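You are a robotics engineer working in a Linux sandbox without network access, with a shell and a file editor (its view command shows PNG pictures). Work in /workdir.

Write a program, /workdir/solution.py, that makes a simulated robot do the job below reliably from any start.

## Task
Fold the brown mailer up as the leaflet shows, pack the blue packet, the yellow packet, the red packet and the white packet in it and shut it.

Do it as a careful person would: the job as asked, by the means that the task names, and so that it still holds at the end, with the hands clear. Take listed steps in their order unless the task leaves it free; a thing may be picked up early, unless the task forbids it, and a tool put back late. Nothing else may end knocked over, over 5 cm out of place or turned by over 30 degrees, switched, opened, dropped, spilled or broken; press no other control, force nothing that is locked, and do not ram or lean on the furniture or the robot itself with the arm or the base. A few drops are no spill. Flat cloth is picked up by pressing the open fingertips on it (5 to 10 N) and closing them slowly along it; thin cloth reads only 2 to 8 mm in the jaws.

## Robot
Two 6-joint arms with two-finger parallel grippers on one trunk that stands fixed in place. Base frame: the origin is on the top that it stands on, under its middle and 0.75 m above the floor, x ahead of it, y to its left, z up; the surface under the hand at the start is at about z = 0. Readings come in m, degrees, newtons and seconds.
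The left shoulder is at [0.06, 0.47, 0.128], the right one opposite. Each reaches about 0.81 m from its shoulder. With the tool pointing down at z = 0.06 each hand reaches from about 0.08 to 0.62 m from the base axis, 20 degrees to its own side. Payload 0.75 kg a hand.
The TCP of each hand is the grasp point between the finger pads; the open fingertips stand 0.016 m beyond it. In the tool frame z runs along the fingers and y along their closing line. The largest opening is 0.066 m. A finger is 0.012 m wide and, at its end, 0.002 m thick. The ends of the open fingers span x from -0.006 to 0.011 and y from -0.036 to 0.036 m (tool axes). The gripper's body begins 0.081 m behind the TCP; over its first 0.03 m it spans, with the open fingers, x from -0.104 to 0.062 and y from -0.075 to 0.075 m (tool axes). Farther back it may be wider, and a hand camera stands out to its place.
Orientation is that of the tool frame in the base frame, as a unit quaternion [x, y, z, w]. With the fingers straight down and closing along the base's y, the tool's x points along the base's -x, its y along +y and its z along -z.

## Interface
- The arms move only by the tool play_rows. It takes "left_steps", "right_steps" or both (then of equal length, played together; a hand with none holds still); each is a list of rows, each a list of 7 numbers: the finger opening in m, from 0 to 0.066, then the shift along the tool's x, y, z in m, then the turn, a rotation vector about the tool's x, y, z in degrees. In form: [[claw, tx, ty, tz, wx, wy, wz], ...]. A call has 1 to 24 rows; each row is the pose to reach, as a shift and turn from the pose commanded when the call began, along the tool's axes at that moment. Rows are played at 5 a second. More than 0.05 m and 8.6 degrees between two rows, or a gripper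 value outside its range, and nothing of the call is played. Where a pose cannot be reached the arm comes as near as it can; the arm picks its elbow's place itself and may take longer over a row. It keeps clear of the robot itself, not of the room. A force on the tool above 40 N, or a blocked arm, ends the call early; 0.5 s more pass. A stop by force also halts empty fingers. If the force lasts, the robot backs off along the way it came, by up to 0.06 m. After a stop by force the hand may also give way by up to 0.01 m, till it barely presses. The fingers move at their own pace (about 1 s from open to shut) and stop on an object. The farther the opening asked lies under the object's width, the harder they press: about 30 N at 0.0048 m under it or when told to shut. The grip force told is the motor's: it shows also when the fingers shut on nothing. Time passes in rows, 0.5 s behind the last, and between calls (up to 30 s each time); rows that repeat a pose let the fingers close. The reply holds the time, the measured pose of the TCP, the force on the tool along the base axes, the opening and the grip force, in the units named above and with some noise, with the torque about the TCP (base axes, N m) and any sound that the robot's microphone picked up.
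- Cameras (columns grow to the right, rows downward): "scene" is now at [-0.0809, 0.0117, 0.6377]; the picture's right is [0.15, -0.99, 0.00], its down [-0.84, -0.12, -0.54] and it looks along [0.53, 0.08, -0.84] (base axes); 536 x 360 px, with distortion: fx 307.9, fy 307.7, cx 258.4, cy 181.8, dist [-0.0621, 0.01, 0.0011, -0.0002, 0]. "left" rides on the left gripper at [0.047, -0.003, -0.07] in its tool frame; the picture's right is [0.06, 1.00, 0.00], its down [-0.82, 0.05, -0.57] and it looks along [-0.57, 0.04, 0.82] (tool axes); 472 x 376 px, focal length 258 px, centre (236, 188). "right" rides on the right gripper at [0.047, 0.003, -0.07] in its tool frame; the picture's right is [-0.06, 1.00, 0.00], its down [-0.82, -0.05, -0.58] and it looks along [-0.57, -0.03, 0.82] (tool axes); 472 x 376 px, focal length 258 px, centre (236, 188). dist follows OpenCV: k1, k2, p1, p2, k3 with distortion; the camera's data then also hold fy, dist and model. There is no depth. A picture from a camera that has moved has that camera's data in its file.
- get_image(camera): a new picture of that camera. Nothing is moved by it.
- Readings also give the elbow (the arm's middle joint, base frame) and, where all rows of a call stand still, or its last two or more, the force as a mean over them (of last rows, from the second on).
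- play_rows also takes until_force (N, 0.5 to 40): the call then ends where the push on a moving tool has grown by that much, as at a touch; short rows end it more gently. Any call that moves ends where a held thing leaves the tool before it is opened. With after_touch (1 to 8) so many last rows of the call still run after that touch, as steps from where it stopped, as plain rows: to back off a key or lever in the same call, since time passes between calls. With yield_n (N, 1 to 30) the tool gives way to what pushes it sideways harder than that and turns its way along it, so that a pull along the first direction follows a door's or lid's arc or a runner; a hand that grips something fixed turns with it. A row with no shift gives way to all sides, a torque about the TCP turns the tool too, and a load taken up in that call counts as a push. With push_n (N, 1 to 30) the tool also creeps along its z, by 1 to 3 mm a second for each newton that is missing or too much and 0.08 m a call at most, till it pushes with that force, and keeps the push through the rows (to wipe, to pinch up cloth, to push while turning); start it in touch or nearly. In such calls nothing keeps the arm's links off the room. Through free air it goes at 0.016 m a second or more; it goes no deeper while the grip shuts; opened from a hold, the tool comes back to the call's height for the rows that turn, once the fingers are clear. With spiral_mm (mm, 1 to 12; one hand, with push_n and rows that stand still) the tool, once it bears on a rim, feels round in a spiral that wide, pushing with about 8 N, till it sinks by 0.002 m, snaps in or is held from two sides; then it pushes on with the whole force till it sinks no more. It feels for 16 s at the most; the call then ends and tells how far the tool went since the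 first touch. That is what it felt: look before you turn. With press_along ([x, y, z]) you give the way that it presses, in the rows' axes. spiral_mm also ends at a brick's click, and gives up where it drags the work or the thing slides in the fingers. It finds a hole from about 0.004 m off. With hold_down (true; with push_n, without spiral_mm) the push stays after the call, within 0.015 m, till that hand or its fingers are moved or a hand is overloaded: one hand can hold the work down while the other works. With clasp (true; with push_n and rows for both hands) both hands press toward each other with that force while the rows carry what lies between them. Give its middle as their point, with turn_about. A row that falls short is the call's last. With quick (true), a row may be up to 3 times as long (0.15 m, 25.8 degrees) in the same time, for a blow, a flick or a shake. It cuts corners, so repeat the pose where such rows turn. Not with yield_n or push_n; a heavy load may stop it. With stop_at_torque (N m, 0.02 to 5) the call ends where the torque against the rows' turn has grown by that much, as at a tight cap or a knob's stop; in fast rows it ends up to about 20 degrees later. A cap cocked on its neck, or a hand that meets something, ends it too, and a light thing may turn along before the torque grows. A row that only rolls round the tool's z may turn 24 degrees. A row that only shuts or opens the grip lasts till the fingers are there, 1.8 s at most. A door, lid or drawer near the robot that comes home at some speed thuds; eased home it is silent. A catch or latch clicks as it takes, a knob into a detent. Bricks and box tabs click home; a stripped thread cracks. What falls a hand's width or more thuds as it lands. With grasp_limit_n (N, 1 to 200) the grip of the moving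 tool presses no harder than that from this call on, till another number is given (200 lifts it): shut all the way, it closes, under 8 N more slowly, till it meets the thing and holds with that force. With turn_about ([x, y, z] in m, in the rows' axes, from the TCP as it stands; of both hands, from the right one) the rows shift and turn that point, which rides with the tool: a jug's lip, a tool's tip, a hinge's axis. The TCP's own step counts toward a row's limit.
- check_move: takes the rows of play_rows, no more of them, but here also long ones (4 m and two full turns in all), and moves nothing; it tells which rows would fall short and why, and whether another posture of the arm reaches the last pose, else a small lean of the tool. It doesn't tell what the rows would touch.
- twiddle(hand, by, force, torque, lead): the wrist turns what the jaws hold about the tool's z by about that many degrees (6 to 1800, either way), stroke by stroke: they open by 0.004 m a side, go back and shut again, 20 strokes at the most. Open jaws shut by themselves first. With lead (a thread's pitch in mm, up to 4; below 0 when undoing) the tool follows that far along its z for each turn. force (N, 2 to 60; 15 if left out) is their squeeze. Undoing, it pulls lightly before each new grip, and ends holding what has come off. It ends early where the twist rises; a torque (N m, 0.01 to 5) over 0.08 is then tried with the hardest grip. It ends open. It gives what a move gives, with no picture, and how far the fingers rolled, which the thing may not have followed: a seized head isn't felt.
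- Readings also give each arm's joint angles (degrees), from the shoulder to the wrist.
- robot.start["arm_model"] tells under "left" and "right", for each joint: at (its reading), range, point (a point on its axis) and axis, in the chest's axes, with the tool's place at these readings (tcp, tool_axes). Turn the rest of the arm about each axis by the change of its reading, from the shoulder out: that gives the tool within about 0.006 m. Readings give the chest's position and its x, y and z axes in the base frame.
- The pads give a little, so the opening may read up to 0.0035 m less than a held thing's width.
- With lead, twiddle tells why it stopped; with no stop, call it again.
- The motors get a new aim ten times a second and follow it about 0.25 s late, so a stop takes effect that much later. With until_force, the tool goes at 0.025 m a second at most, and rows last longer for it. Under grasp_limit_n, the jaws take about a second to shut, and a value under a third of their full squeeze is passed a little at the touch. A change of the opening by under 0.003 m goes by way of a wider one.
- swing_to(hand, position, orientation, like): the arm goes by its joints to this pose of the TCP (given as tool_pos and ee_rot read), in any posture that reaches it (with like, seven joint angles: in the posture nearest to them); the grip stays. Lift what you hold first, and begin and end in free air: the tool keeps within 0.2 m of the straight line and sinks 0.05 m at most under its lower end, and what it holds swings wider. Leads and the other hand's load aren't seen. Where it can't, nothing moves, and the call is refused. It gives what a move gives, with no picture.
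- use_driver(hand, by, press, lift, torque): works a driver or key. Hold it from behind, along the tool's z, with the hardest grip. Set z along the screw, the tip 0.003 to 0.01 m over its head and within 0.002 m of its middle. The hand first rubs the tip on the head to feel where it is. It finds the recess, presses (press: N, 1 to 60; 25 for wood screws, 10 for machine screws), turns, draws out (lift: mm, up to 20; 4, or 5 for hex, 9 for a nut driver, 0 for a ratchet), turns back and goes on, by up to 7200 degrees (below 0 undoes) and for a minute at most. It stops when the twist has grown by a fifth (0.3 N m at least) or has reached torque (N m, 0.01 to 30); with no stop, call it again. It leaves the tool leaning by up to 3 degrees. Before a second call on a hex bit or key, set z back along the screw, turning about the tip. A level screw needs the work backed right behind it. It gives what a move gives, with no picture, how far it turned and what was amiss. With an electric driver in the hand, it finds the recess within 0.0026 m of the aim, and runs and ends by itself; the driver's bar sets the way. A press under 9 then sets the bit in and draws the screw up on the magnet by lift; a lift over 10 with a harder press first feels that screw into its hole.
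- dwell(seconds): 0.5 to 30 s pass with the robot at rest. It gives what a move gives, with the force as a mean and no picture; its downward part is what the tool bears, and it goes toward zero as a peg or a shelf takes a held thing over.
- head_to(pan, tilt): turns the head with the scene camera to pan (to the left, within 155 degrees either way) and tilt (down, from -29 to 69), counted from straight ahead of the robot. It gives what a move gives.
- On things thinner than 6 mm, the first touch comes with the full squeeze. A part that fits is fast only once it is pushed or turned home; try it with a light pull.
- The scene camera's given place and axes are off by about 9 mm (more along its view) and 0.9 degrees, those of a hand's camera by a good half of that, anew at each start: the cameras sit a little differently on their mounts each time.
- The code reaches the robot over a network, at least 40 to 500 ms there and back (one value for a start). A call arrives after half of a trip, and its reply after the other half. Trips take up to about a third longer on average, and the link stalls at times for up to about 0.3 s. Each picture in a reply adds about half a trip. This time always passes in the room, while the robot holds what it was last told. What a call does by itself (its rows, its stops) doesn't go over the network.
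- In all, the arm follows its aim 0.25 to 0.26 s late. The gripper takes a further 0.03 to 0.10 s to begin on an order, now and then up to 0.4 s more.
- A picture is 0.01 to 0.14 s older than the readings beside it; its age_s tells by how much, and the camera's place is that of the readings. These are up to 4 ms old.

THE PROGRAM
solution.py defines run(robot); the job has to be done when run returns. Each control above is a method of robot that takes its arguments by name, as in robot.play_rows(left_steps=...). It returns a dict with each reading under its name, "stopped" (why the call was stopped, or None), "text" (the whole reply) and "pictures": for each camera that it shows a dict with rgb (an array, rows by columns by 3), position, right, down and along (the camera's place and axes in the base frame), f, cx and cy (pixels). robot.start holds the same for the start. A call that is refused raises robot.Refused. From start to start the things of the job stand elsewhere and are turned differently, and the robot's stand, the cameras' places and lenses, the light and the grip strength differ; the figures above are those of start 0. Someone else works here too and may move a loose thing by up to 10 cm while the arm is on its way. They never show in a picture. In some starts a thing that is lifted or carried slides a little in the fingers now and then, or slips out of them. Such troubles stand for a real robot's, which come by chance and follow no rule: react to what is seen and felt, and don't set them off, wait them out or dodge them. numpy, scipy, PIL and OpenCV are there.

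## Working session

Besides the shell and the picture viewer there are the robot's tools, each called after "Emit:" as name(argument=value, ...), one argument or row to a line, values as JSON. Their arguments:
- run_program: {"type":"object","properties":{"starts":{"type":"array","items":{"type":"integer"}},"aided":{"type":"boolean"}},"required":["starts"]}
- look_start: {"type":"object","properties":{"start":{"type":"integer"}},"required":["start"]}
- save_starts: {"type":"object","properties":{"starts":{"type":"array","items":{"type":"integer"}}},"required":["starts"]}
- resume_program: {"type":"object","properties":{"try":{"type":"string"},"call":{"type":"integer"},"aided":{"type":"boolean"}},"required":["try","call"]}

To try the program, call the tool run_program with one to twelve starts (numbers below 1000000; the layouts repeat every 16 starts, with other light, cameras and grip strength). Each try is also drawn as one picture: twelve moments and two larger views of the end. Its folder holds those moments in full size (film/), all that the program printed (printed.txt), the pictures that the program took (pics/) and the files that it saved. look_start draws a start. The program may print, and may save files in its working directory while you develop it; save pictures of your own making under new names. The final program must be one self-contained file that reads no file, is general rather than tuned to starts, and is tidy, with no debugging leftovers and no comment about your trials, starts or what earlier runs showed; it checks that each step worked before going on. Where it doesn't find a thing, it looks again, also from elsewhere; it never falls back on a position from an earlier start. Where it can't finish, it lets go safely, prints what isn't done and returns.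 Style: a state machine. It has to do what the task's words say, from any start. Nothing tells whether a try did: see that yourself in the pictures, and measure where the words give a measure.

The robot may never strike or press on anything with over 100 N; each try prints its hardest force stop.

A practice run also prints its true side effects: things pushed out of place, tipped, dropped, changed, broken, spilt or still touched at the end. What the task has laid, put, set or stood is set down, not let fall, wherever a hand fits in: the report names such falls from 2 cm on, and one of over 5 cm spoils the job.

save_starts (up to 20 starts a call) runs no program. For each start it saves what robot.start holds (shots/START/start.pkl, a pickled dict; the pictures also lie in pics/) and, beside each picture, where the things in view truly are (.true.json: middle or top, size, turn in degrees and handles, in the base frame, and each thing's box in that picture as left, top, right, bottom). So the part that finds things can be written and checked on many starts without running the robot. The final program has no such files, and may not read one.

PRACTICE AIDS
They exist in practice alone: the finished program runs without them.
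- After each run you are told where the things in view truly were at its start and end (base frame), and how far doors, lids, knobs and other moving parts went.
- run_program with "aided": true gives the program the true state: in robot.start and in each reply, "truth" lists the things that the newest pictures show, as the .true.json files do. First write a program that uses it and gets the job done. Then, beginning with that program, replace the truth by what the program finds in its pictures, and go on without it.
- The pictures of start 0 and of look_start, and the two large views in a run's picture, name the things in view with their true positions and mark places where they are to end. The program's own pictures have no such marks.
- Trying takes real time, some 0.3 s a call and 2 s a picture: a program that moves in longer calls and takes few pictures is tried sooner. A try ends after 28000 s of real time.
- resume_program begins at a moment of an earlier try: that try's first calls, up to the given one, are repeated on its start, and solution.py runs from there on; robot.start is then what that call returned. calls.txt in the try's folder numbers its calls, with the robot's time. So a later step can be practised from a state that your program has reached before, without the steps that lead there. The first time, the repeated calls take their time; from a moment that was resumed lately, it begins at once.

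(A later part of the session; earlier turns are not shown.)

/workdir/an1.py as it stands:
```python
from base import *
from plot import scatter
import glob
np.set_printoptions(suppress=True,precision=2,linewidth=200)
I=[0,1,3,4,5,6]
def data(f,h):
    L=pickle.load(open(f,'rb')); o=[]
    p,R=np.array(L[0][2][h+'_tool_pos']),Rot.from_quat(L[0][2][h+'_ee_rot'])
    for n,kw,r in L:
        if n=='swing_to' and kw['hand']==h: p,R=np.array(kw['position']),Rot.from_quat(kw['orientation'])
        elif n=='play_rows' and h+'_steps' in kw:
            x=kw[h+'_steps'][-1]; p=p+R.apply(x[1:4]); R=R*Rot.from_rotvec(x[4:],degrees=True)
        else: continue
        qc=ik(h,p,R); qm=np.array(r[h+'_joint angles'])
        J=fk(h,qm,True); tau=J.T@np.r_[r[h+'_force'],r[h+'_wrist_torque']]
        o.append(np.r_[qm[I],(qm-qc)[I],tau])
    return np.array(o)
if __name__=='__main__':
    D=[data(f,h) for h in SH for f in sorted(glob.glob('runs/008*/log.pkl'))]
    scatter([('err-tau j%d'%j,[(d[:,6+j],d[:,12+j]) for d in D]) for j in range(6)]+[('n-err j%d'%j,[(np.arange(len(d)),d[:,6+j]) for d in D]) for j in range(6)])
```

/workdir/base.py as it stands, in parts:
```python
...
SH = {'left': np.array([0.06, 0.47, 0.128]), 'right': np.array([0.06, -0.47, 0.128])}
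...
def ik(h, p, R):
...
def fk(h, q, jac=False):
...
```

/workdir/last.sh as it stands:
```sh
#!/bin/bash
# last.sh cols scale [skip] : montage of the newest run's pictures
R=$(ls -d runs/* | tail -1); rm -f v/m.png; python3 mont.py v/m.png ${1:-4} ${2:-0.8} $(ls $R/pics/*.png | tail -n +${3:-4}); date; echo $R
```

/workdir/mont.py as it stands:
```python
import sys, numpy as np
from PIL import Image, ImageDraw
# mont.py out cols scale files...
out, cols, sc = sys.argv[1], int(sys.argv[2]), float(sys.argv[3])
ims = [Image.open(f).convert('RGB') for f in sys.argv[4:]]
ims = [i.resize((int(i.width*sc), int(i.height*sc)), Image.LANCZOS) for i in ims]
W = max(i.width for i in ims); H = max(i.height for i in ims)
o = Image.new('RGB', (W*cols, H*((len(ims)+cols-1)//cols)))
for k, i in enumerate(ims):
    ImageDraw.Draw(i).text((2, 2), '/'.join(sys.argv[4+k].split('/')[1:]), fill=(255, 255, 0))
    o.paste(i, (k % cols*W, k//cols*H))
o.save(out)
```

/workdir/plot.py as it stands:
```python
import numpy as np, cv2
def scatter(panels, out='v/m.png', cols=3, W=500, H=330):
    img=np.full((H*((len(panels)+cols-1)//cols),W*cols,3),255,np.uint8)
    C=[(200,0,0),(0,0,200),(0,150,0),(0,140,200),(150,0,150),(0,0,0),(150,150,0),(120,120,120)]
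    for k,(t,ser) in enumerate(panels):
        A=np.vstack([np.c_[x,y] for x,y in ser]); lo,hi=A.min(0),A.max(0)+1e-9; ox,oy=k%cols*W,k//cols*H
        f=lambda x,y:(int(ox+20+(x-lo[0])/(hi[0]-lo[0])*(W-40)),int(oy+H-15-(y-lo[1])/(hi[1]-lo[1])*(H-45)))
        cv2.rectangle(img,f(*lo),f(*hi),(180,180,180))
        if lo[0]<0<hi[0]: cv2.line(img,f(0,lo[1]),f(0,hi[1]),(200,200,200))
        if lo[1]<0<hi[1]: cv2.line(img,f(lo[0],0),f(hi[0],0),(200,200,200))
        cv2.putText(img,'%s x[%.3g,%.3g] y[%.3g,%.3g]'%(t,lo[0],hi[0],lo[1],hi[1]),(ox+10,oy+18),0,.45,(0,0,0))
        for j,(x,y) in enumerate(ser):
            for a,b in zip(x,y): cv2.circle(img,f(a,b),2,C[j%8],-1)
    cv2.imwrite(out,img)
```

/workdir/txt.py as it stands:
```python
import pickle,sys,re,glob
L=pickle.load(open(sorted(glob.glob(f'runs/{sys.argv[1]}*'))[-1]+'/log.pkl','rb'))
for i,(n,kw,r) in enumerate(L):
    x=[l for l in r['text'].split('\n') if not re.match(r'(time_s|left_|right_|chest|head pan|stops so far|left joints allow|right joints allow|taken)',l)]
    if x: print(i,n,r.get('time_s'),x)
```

View /workdir/v/m.png

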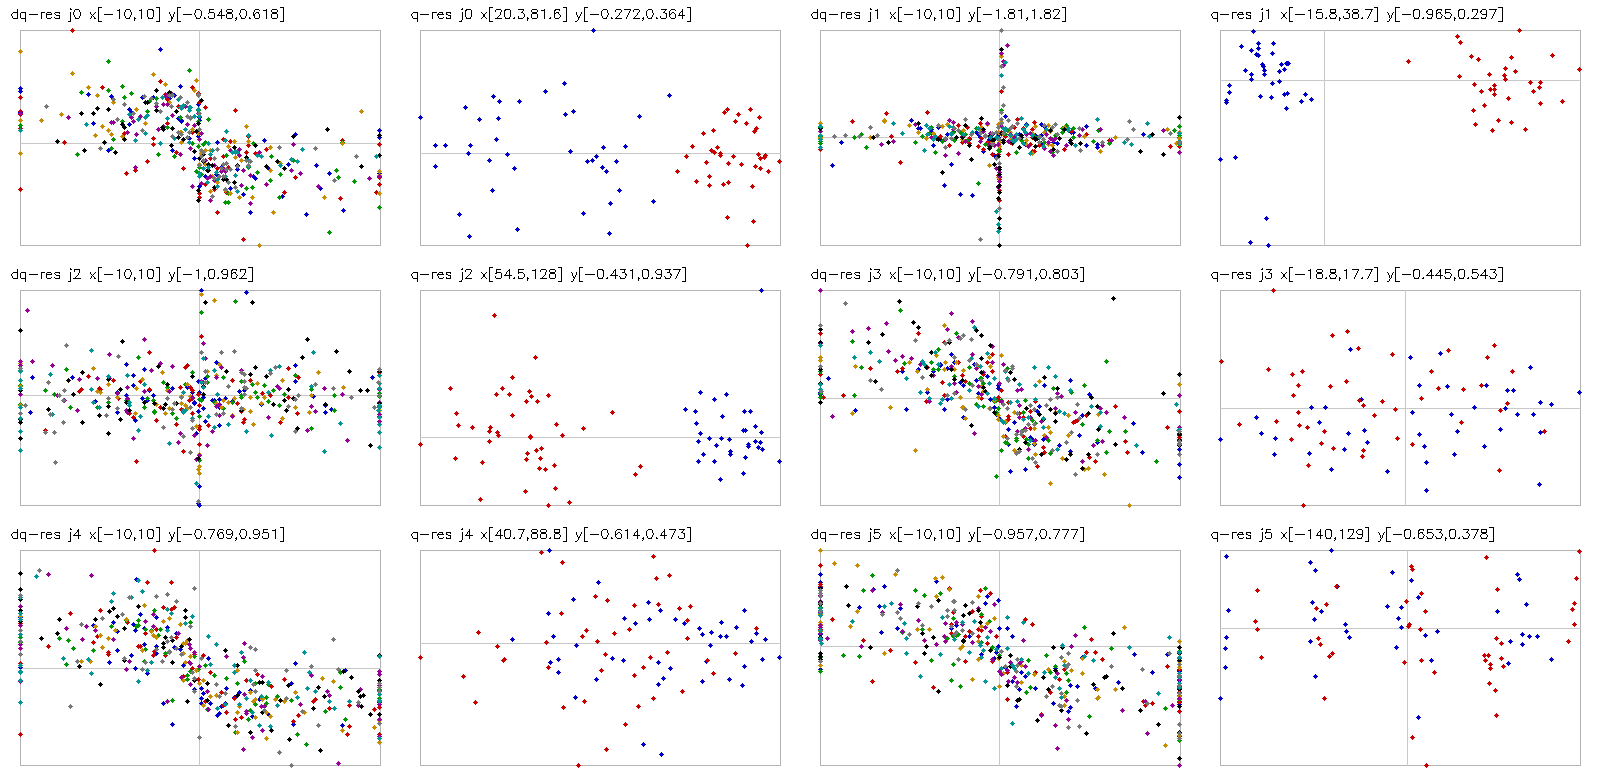

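```bash
cd /workdir; cat > vis.py <<'EOF'
from base import *
import cv2
from scipy.optimize import least_squares
from scipy.ndimage import map_coordinates
HALF=[(0,-118),(8,-121),(11,-129),(143,-129),(167,-114),(167,-69),None,(171,-66.5),(178,-62),(239,-62),(239,-44),(242,-44),(242,-21),(239,-21),(239,21),(242,21),(242,44),(239,44),(239,62),(178,62),(171,66.5),None,(167,69),(167,114),(143,129),(110,129),None,(104,135),(124,147),(140,168),(152,195),(152,235),(97,253),None,(93,261),(93,298),(88,311),(75,316),(0,316)]
def outline(step=5):
    P=[];N=[]
    for a,b in zip(HALF,HALF[1:]):
        if a is None or b is None: continue
        a,b=np.array(a,float),np.array(b,float); L=np.linalg.norm(b-a)
        if L<8: continue
        d=(b-a)/L
        for t in np.linspace(2.5,L-2.5,max(2,int(L/step))):
            for s in (1,-1): P.append((a+d*t)*[s,1]); N.append([d[1]*s,-d[0]])
    return np.array(P)/1000,np.array(N)
def camof(p): return np.array(p['position']),Rot.from_matrix(np.column_stack([p['right'],p['down'],p['along']]))
def proj(p,c,R,P):
    Q=(P-c)@R.as_matrix(); z=np.maximum(Q[...,2],1e-3); x=Q[...,0]/z; y=Q[...,1]/z
    if 'dist' in p:
        k1,k2,p1,p2,k3=p['dist']; r2=x*x+y*y; f=1+k1*r2+k2*r2*r2
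        x,y=x*f+2*p1*x*y+p2*(r2+2*x*x),y*f+p1*(r2+2*y*y)+2*p2*x*y
    return np.stack([x*p['f']+p['cx']-.5,y*p.get('fy',p['f'])+p['cy']-.5],-1)
def masks(rgb):
    I=cv2.GaussianBlur(rgb.astype('f'),(0,0),1.0); R,G,B=I.transpose(2,0,1)
    card=(R>G*1.03)&(G>B*1.12)&(R>60)&(R<G*1.55)&(B>0.35*R); mat=(G>R*1.3+3)&(G>B*0.85)
    return card,mat
def fit(p,c,R,P,N,ranges=(30,20,12,6,4,3)):
    card,mat=masks(p['rgb']); I=p['rgb'].astype('f'); S=cv2.GaussianBlur(I[...,0],(0,0),0.7)
    get=lambda A,X: map_coordinates(A.astype('f'),[X[...,1],X[...,0]],order=1)
    for rg in ranges:
        facing=((c-P)*N).sum(1)>0; Q=P+np.outer(np.where(facing,0.0015,0.003),[0,0,1])
        x=proj(p,c,R,Q); t=proj(p,c,R,Q+1e-4*np.cross([0,0,1],N))-x; n=np.c_[t[:,1],-t[:,0]]; n/=np.linalg.norm(n,axis=1)[:,None]+1e-12
        n*=np.sign(((proj(p,c,R,Q+1e-4*N)-x)*n).sum(1))[:,None]
        s=np.arange(-rg,rg+.1,0.25); X=x[:,None]+s[None,:,None]*n[:,None]; nn=n[:,None]
        g=(get(S,X-nn)-get(S,X+nn))*(get(card,X-4*nn)>.5)*(get(mat,X+6*nn)>.5)
        k=g.argmax(1); ok=g.max(1)>12; tgt=X[np.arange(len(k)),k]
        if ok.sum()<25: return None
        f=lambda a:((proj(p,c+a[:3],Rot.from_rotvec(a[3:])*R,Q[ok])-tgt[ok])*n[ok]).sum(1)
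        o=least_squares(lambda a:np.r_[f(a),a[:3]*rg*30,a[3:]*rg*3],np.zeros(6),loss='cauchy',f_scale=rg/6)
        c=c+o.x[:3]; R=Rot.from_rotvec(o.x[3:])*R
    return c,R,ok.sum(),np.median(abs(f(o.x))),(Q[ok],tgt[ok],n[ok])
EOF
cat > an3.py <<'EOF'
from vis import *
import glob
np.set_printoptions(suppress=True,precision=1,linewidth=200)
P2,N2=outline(); acc=[]; OUT={}
u,v=np.meshgrid(np.arange(0,260,.4)/1000,np.arange(330,-140,-.4)/1000)
for f in sorted(glob.glob('runs/008*/log.pkl')):
    L=pickle.load(open(f,'rb')); t=L[0][2]['truth'][0]; Rb=Rot.from_euler('z',t['yaw'],degrees=True); cb=np.array([*t['centre'][:2],0])
    P=Rb.apply(np.c_[P2,0*P2[:,0]])+cb; N=Rb.apply(np.c_[N2,0*P2[:,0]])
    for h in SH:
        for n,kw,r in L:
            if n=='play_rows': last=r
            if n=='get_image' and kw['camera']==h:
                p=r['pictures'][h]; c0,R0_=camof(p); o=fit(p,c0,R0_,P,N)
                if o is None or o[3]>0.9 or o[2]<60: continue
                c,R=o[:2]; tp=np.array(last[h+'_tool_pos']); tt=c+(R*R0_.inv()).apply(tp-c0)
                OUT.setdefault((f,h),[]).append((last[h+'_joint angles'],last[h+'_tool_pos'],last[h+'_ee_rot'],{k:x for k,x in p.items() if k!='rgb'},o[4],c,R))
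                if 'start0' in f: print(h,np.array(last[h+'_joint angles']),o[2],round(o[3],2),'dtcp',(tt-tp)*1000,'rot',np.degrees((R*R0_.inv()).as_rotvec()))
                card,mat=masks(p['rgb']); good=cv2.erode(cv2.morphologyEx((card|mat).astype('u1'),cv2.MORPH_CLOSE,np.ones((9,9))),np.ones((5,5)))
                for s in (1,-1):
                    X=proj(p,c,R,np.stack([u*s,v,u*0+.003],-1)@Rb.as_matrix().T+cb).astype('f')
                    w=cv2.remap(good.astype('f'),X[...,0],X[...,1],1)[...,None]
                    a=np.dstack([cv2.remap(p['rgb'],X[...,0],X[...,1],1)*w,w]); acc=[a+acc[0]] if acc else [a]
pickle.dump(OUT,open('pnp.pkl','wb'))
M=(acc[0][...,:3]/(acc[0][...,3:]+1e-6)).astype('u1')[...,::-1].copy()
for x in range(0,260,10):
    for y in range(-130,330,10): cv2.circle(M,(int(x/.4),int((330-y)/.4)),2 if x%50==0 and y%50==0 else 0,(255,255,255),-1)
for q in HALF:
    if q: cv2.circle(M,(int(q[0]/.4),int((330-q[1])/.4)),2,(0,0,255),-1)
cv2.imwrite('v/m.png',cv2.resize(np.rot90(M,1),None,fx=1.4,fy=1.4))
EOF
python3 an3.py
```

```text
left [ 50.8  -7.2   0.  116.4 -16.5  73.8  15.7] 90 0.25 dtcp [-3.4 -0.6 -5.7] rot [-3.1  2.   1.5]
left [ 33.9 -11.2   0.  119.7   8.   70.6 -68.6] 109 0.26 dtcp [ 1.4 -1.3 -5.3] rot [-3.7  0.2  2. ]
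left [  24.7   -8.     0.   114.3   13.7   73.  -139.5] 112 0.42 dtcp [ 4.1 -6.1 -1.3] rot [-3.1  0.1  1.9]
left [ 53.8 -14.4   0.  116.7  -5.8  86.8 -45.6] 132 0.56 dtcp [-2.9 -3.2 -0.4] rot [-2.2  1.4  1.3]
left [ 48.1 -12.2   0.  115.6  -5.6  82.1   8.4] 105 0.35 dtcp [-2.3 -0.5 -4.6] rot [-3.3  1.9  1.3]
left [ 51.6 -13.4   0.  121.6 -13.3  72.6  75.3] 90 0.55 dtcp [-3.3 -5.2 -3.4] rot [-3.   2.5  2.5]
left [ 22.9  -6.8   0.  120.1  13.6  66.4  96.8] 65 0.42 dtcp [ -4.2 -12.2  -4.9] rot [ 0.3 -2.5  2.2]
left [ 62.7 -15.8   0.  123.7  -7.5  61.5  85.7] 111 0.23 dtcp [-6.1 -8.5 -1.9] rot [-2.1  2.8  2.7]
left [ 32.1 -10.    0.  114.2   0.5  85.   -8. ] 100 0.23 dtcp [-1.1 -3.5 -6.9] rot [-3.3  0.6  1.9]
left [ 44.9  -9.    0.  120.5   5.3  72.8 -56.5] 85 0.42 dtcp [ 2.7 -2.5  1. ] rot [-2.4  1.   1.5]
left [  28.1   -8.7    0.   114.3   13.    80.8 -134.4] 77 0.58 dtcp [ 3.9 -8.4  0.5] rot [-2.5  0.3  2.3]
left [ 32.7  -7.9   0.  112.2   9.6  78.1 -69.4] 100 0.25 dtcp [-0.5 -2.6 -2.7] rot [-3.2  0.4  1.9]
left [ 37.3  -8.4   0.  123.1   2.1  61.6  -3.9] 72 0.24 dtcp [ 0.3 -3.1 -2.9] rot [-2.6  1.2  2.6]
left [ 48.9  -9.2   0.  121.1   3.6  57.7  67.3] 88 0.21 dtcp [-3.3 -5.3 -0.3] rot [-2.6  2.2  2.3]
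right [71.4 28.4  0.  72.6 -6.  61.9  2.9] 137 0.26 dtcp [ 4.9 -5.7 -7.1] rot [-2.6 -1.1 -1.3]
right [75.9 30.8  0.  76.  -3.1 63.  66.5] 100 0.31 dtcp [ 5.9 -2.5 -1.6] rot [-3.4 -1.  -1.7]
right [ 72.8  25.7   0.   87.7 -10.3  48.5  67.6] 66 0.31 dtcp [ 7.4 -1.5 -5.5] rot [-3.3 -1.3 -1.7]
right [69.6 25.4  0.  78.9  9.  65.8 -2.1] 150 0.35 dtcp [ 1.4 -6.6 -2.9] rot [-3.8 -0.8 -0.8]
right [ 71.   25.2   0.   75.9   9.5  62.4 -60.5] 107 0.29 dtcp [ 4.4 -9.5 -5.5] rot [-3.6 -0.8 -1.2]
right [  77.    24.8    0.    76.2   -4.8   72.3 -111.9] 72 0.66 dtcp [12.2 -6.5  1.1] rot [-4.1 -0.6 -2.1]
right [ 66.7  27.4   0.   70.3   5.9  71.9 -64.5] 149 0.28 dtcp [ 4.  -9.3 -4.1] rot [-3.6 -0.9 -1.2]
right [ 78.2  12.7   0.   98.2 -13.4  46.5  14.1] 160 0.31 dtcp [ 2.1 -6.5 -0.6] rot [-3.2 -0.8 -1.4]
right [71.4 23.3  0.  76.9 -0.8 73.8 60.9] 73 0.39 dtcp [ 7.  -5.9  4.8] rot [-3.   0.6 -1.4]
right [ 72.3  26.4   0.   73.3 -11.4  62.7 124.6] 84 0.36 dtcp [10.4 -2.2  0.8] rot [-3.   0.1 -2.1]
right [ 79.6  32.4   0.   65.6 -10.8  79.9  70. ] 88 0.36 dtcp [ 7.2 -1.4  1.4] rot [-2.8 -1.2 -2.4]
right [ 77.9  31.6   0.   70.5 -10.4  69.4   9.6] 155 0.51 dtcp [ 2.6 -5.8  1.6] rot [-3.4 -1.5 -1.9]
right [ 75.7  22.7   0.   80.6  -7.1  72.6 -52.8] 116 0.39 dtcp [ 4.9 -9.   0. ] rot [-3.1 -1.9 -1.6]
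```

View /workdir/v/m.png

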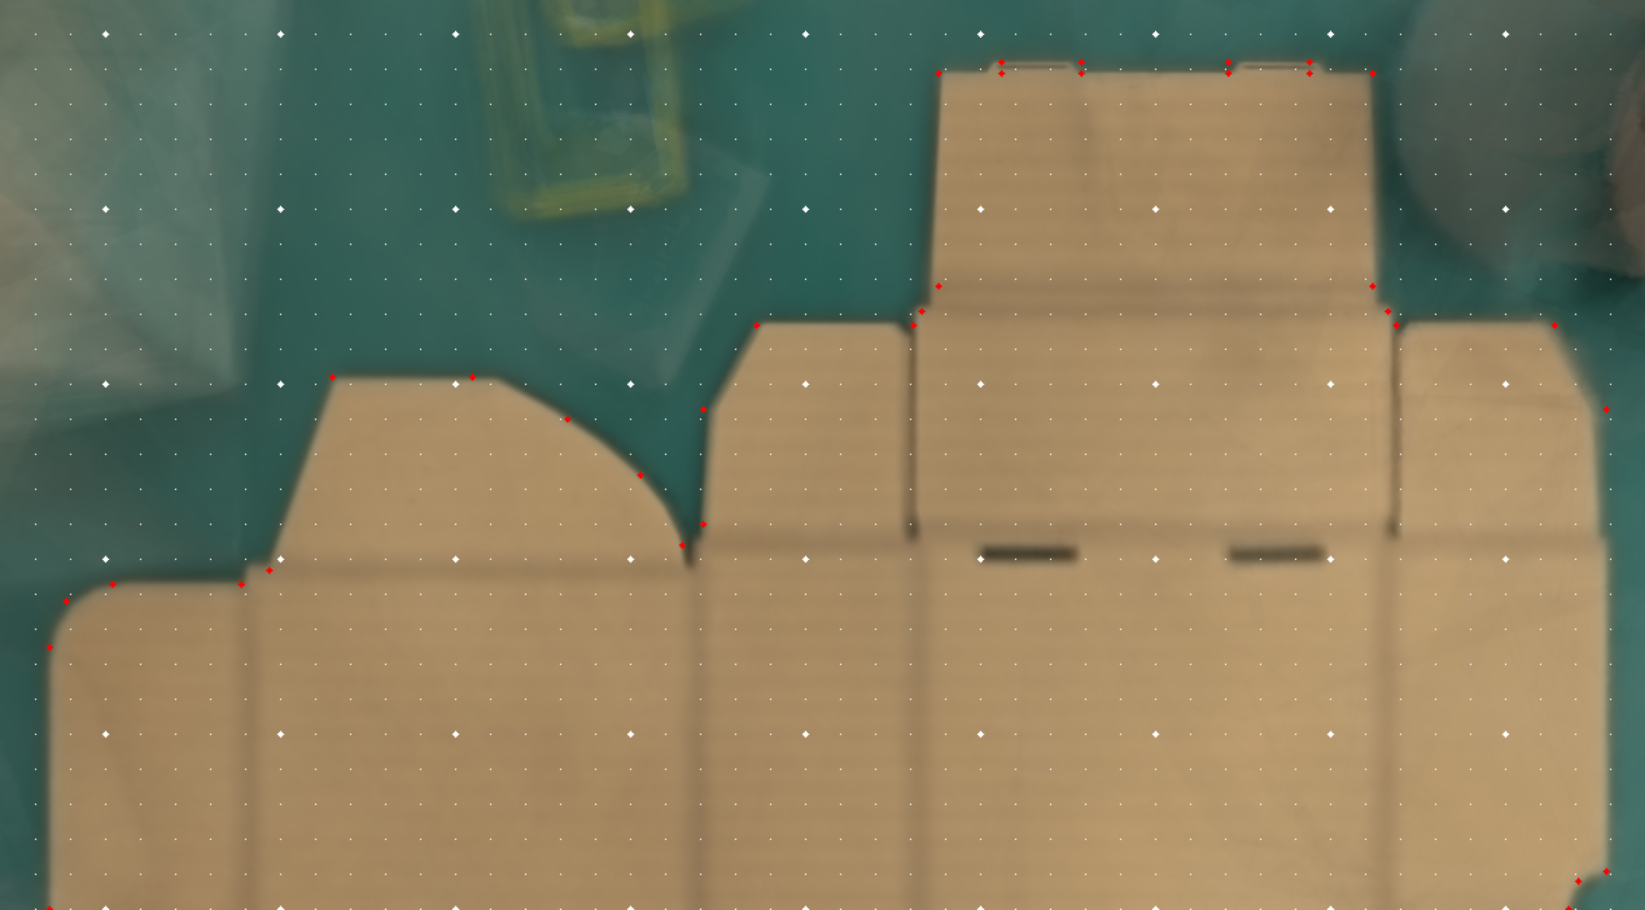

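```bash
cd /workdir; python3 - <<'EOF'
import re
s=open('vis.py').read()
s=re.sub(r"HALF=.*","HALF=[(0,-118.3),(7.8,-121.5),(11,-129.3),(104,-129.3),None,(106,-127.7),(143,-125.7),(167.5,-113.5),(167.5,-73),None,(173,-64.2),(239,-61.3),(239,-48),(242,-46),(242,-24.5),(239,-22.5),(239,22.5),(242,24.5),(242,46),(239,48),(239,61.3),(173,64.2),None,(167.5,73),(167.5,114),(143,126.3),(110,128.5),None,(104,135.7),(114,140),(124,147),(132,156),(140,167),(152,188),(152,235),(98.5,252),None,(93,261),(93,298),(87.7,310.7),(75,316),(0,316)]",s,1)
open('vis.py','w').write(s)
EOF
python3 an3.py >/dev/null
cat > an4.py <<'EOF'
from vis import *
np.set_printoptions(suppress=True,precision=1,linewidth=200)
O=pickle.load(open('pnp.pkl','rb')); I=[0,1,3,4,5,6]
for (f,h),D in O.items():
  for model in ['joint','joint+base','world']:
    def pose(a,d):
        q,tp,tq,p,_,_,_=d; tp=np.array(tp); TR=Rot.from_quat(tq); c0,R0_=camof(p)
        cl=TR.inv().apply(c0-tp)+a[:3]/1000; Rl=Rot.from_rotvec(a[3:6],degrees=True)*TR.inv()*R0_
        if model=='world': P,R=tp+a[6:9]/1000,Rot.from_rotvec(a[9:12],degrees=True)*TR
        else:
            P,R=fk(h,ik(h,tp,TR)[I]+a[6:12])
            if model=='joint+base': P=P+a[12:15]/1000
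        Z=Rot.from_euler('z',a[15],degrees=True); o=np.array([.15,.22,0])
        return Z.apply(P+R.apply(cl)-o)+o,Z*R*Rl
    def res(a):
        o=[]
        for d in D:
            Q,t,n=d[4]; o.append(((proj(d[3],*pose(a,d),Q[::2])-t[::2])*n[::2]).sum(1))
        return np.r_[np.concatenate(o),a*0.01,a[15]*5]
    o=least_squares(res,np.zeros(16),loss='soft_l1')
    e=np.array([(pose(o.x,d)[0]+pose(o.x,d)[1].apply([0,0,.15])-d[5]-d[6].apply([0,0,.15]))*1000 for d in D])
    print(f[9:16],h,model,'med %.2f'%np.median(abs(o.fun)),'cam',o.x[:6],'par',o.x[6:],'|e|',np.median(abs(e),0))
EOF
python3 an4.py
```

```text
start0/ left joint med 0.50 cam [ -83.7  -29.9    0.1    0.4    0.1 -136.2] par [  -0.7   -0.2    0.6    3.1   -1.6 -136.     0.     0.     0.     0. ] |e| [0.5 0.8 1. ]
start0/ left joint+base med 0.39 cam [-93.6  18.9   3.7  -0.3  -0.1 162.8] par [ -0.4   0.8  -0.7   3.1  -1.3 163.3  -4.3   5.3   1.6   0. ] |e| [0.9 0.5 1.1]
start0/ left world med 0.88 cam [ -2.    2.2 -12.   -0.3   1.4   3.5] par [ -3.4   1.5 -11.4  -3.8   1.5   7.7   0.    0.    0.   -2.2] |e| [2.1 1.5 0.8]
start0/ right joint med 0.45 cam [ -2.3 -18.   -3.9   0.2   0.5 -26.3] par [ 0.1  0.8 -0.6 -2.4  2.3 28.6  0.   0.   0.   0.4] |e| [0.6 0.7 0.7]
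start0/ right joint+base med 0.38 cam [ -4.1 -24.3  -2.6   0.2   0.3 -34.2] par [ 0.2  0.2  0.8 -2.4  1.7 36.3  3.3  4.4  2.9  0. ] |e| [0.3 0.5 0.5]
start0/ right world med 0.78 cam [ 1.   9.3  4.1  0.3 -0.1  6. ] par [13.6 -3.9  2.6 -4.1 -1.9  6.4 -0.   0.   0.  -2.1] |e| [0.6 0.6 1.8]
start11 left joint med 0.43 cam [-1.7  1.6  0.9 -0.  -0.1 -0.1] par [-1.2  0.   0.2  0.9  0.5  1.8  0.   0.   0.  -0.6] |e| [0.8 1.1 0.9]
start11 left joint+base med 0.42 cam [-2.2 -4.8  0.8 -0.1 -0.1 -8. ] par [-0.6 -0.   0.1  0.9  0.6 -5.9  2.7  1.4 -1.  -0. ] |e| [0.8 1.1 0.9]
start11 left world med 0.65 cam [-2.9  1.1  2.7  0.1  0.4 -0.8] par [ 0.9  4.2  1.7 -0.6  0.9  2.1 -0.   0.   0.  -0. ] |e| [0.5 1.3 1.1]
start11 right joint med 0.32 cam [-6.3 -2.8  1.7 -0.3  0.1 -9.6] par [ 2.1  0.8 -0.6 -4.  -3.1 10.   0.   0.   0.  -0.8] |e| [0.2 0.5 0.6]
start11 right joint+base med 0.30 cam [-6.3 -1.   1.9 -0.4  0.1 -7.1] par [ 1.3  0.4 -0.  -4.  -3.3  7.4 -9.2  3.7  0.1 -0. ] |e| [0.3 0.4 0.6]
start11 right world med 1.17 cam [-6.3  6.4 -9.3 -0.7 -0.4  4. ] par [ -3.1  17.8 -13.    0.9  -5.5   6.5   0.    0.    0.   -0.1] |e| [1.2 0.8 2.3]
start16 left joint med 0.48 cam [-15.6 -22.5  14.3  -0.1  -0.5 -39.8] par [ -0.5  -0.1   0.3   2.9  -1.3 -39.6   0.    0.    0.    0.2] |e| [0.7 0.9 0.8]
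start16 left joint+base med 0.44 cam [ -9.2  -9.5  15.7  -0.1  -0.4 -18.5] par [ -0.4   0.2  -0.2   3.   -1.3 -17.9  -1.8   3.7   0.8   0. ] |e| [0.5 0.6 0.7]
start16 left world med 1.09 cam [-6.5  3.8  6.7 -0.2 -0.5  1.6] par [-1.  -3.6 -9.8 -3.8  1.1  3.4  0.   0.   0.  -0.1] |e| [0.9 1.7 1.4]
start16 right joint med 0.59 cam [  1.8   0.   -2.8   1.4  -0.2 -11.4] par [-0.   0.9 -0.9 -2.4  2.5 13.5  0.   0.   0.   0.4] |e| [0.5 0.5 0.8]
start16 right joint+base med 0.44 cam [ 1.9  4.  -2.1  1.3 -0.3 -6.5] par [ 0.   0.2  0.3 -2.5  2.2  8.3  2.1  4.5  0.7  0. ] |e| [0.5 0.4 0.6]
start16 right world med 0.81 cam [ 0.6 14.7  3.9  1.7 -0.3  5.1] par [12.1 -4.5  2.4 -3.6 -1.9  5.3  0.   0.   0.  -1.4] |e| [0.5 1.1 1.6]
start27 left joint med 0.45 cam [ -5.6 -24.7  -0.8   0.3  -0.2 -28.8] par [ -1.    0.3  -0.1   1.    0.6 -27.5   0.    0.    0.   -0.3] |e| [0.9 1.2 0.8]
start27 left joint+base med 0.41 cam [ 2.5 -0.7 -0.8  0.3 -0.1  0.6] par [-0.7  0.3 -0.4  1.   0.8  2.   0.6  1.6 -1.6 -0. ] |e| [0.9 1.1 0.8]
start27 left world med 0.57 cam [ 2.3 -2.   1.2  0.3 -0.  -0.8] par [ 0.6  3.8  0.5 -0.5  1.4  1.9 -0.   0.   0.  -0.3] |e| [1.2 1.  0.7]
start27 right joint med 0.33 cam [-7.1 -1.4  3.5 -0.3  0.4 -4.1] par [ 2.1  0.9 -0.6 -3.8 -3.   5.1 -0.   0.   0.  -0.8] |e| [0.4 0.3 0.3]
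start27 right joint+base med 0.31 cam [-7.1  0.3  3.3 -0.4  0.3 -1.4] par [  1.2   0.6  -0.3  -3.8  -3.1   2.4 -10.1   2.7  -0.8  -0. ] |e| [0.4 0.3 0.3]
start27 right world med 1.22 cam [-7.1  6.1 -5.6 -0.2 -0.1  5.9] par [ -1.   15.6 -13.4   1.4  -5.6   7.8   0.    0.    0.   -0.8] |e| [0.4 0.6 2.3]<stdin>:3: DeprecationWarning: 'count' is passed as positional argument
```

```bash
cd /workdir
cat > an5.py <<'EOF'
from vis import *
np.set_printoptions(suppress=True,precision=1,linewidth=200)
rows=[]
for h in SH:
    ims=[pickle.load(open(f'shots/{i}/start.pkl','rb'))['pictures'][h]['rgb'] for i in (0,3,5,12)]
    rows.append(np.vstack([cv2.resize((255*(i[115:215,100:372]/255)**.55).astype('u1'),None,fx=3,fy=3,interpolation=cv2.INTER_CUBIC) for i in ims]))
cv2.imwrite('v/m.png',np.hstack(rows)[...,::-1])
for h in SH:
  for i in (0,3):
    d=pickle.load(open(f'shots/{i}/start.pkl','rb')); p=d['pictures'][h]; c,R=camof(p); T=Rot.from_quat(d[h+'_ee_rot'])
    cl=T.inv().apply(c-d[h+'_tool_pos']); Rl=T.inv()*R
    print(cl*1000,Rl.as_euler('ZYZ',degrees=True),((proj(p,cl,Rl,np.array([[x,y,.016] for y in(-.033,.033) for x in (.006,-.002)]))-[100,115])*3).ravel())
from an1 import data
for r in data('runs/007_start13/log.pkl','left')[5:15]: print(np.round(r[6:12],2).tolist(),np.round(r[12:],2).tolist())
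for r in data('runs/007_start13/log.pkl','right')[2:]: print(r[:6],np.round(r[6:12],2).tolist(),np.round(r[12:],2).tolist())
EOF
python3 an5.py
```

```text
[ 47.7  -3.3 -70.3] [176.5  35.2 -90. ] [140.6  75.9 149.3 133.9 678.  105.9 661.8 161.2]
[ 47.3  -3.4 -70.5] [176.6  35.1 -90. ] [142.6  73.8 151.2 132.  680.6 103.  664.4 158.6]
[ 46.6   2.9 -70.4] [-176.6   35.2  -90. ] [134.8  96.1 151.  152.2 675.7  66.5 666.8 125.3]
[ 46.9   2.7 -70.8] [-176.6   35.1  -89.9] [137.9  99.  154.  154.8 676.3  68.7 667.5 127.2]
[-0.12, -0.11, -0.07, 0.2, 0.4, -0.49] [-0.07, -1.04, -1.13, -0.07, 0.19, 0.04]
[-0.02, -0.05, -0.17, 0.27, 0.52, -0.31] [-0.1, -0.92, -0.74, -0.07, 0.39, 0.03]
[0.08, -0.13, -0.38, 0.26, 0.69, -0.36] [-0.05, -2.96, -2.94, -0.26, 0.1, -0.01]
[1.75, 0.16, -0.5, 0.51, -0.05, 0.04] [2.26, -2.94, -5.04, 0.65, -1.67, -0.09]
[2.26, 0.34, -0.73, 0.73, -0.08, -0.36] [2.77, -3.13, -4.67, 1.03, -1.43, -0.15]
[2.46, 0.31, -0.75, 0.85, -0.11, -0.16] [2.56, -3.61, -5.65, 0.82, -1.73, -0.12]
[2.27, 0.33, -0.69, 0.83, 0.01, -0.12] [2.61, -2.59, -4.76, 0.92, -1.94, -0.14]
[0.44, 1.19, 0.05, 0.18, -0.48, 0.34] [0.67, 0.07, -3.37, -0.13, -2.52, -0.03]
[0.23, 1.26, 0.42, 0.01, -0.32, 0.11] [0.37, 0.91, -0.69, 0.28, -1.32, 0.06]
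[0.15, 1.02, 0.78, -0.21, -0.4, 0.07] [0.23, 1.51, 0.84, 0.2, -0.73, -0.04]
[ 69.3  49.5  60.2   7.3  31.6 -10.7] [-0.07, 0.49, 0.07, 0.3, 0.41, -0.38] [-0.06, -2.82, -1.9, -0.03, -0.53, -0.04]
[ 69.3  49.9  60.6   8.2  29.3 -11. ] [-0.07, -0.83, -0.24, 0.67, 0.53, -0.07] [0.16, -8.45, -2.84, 0.27, 0.27, 0.0]
[ 69.3  50.1  60.4   8.3  28.9 -11. ] [-0.07, -1.09, -0.57, 0.62, 0.71, 0.1] [0.78, -9.54, -1.91, 0.41, 1.2, 0.05]
[ 69.3  50.3  60.4   8.3  27.9 -10.7] [-0.07, -1.36, -0.68, 0.48, 0.28, 0.56] [-0.51, -12.49, -5.87, 0.58, -0.94, 0.22]
```

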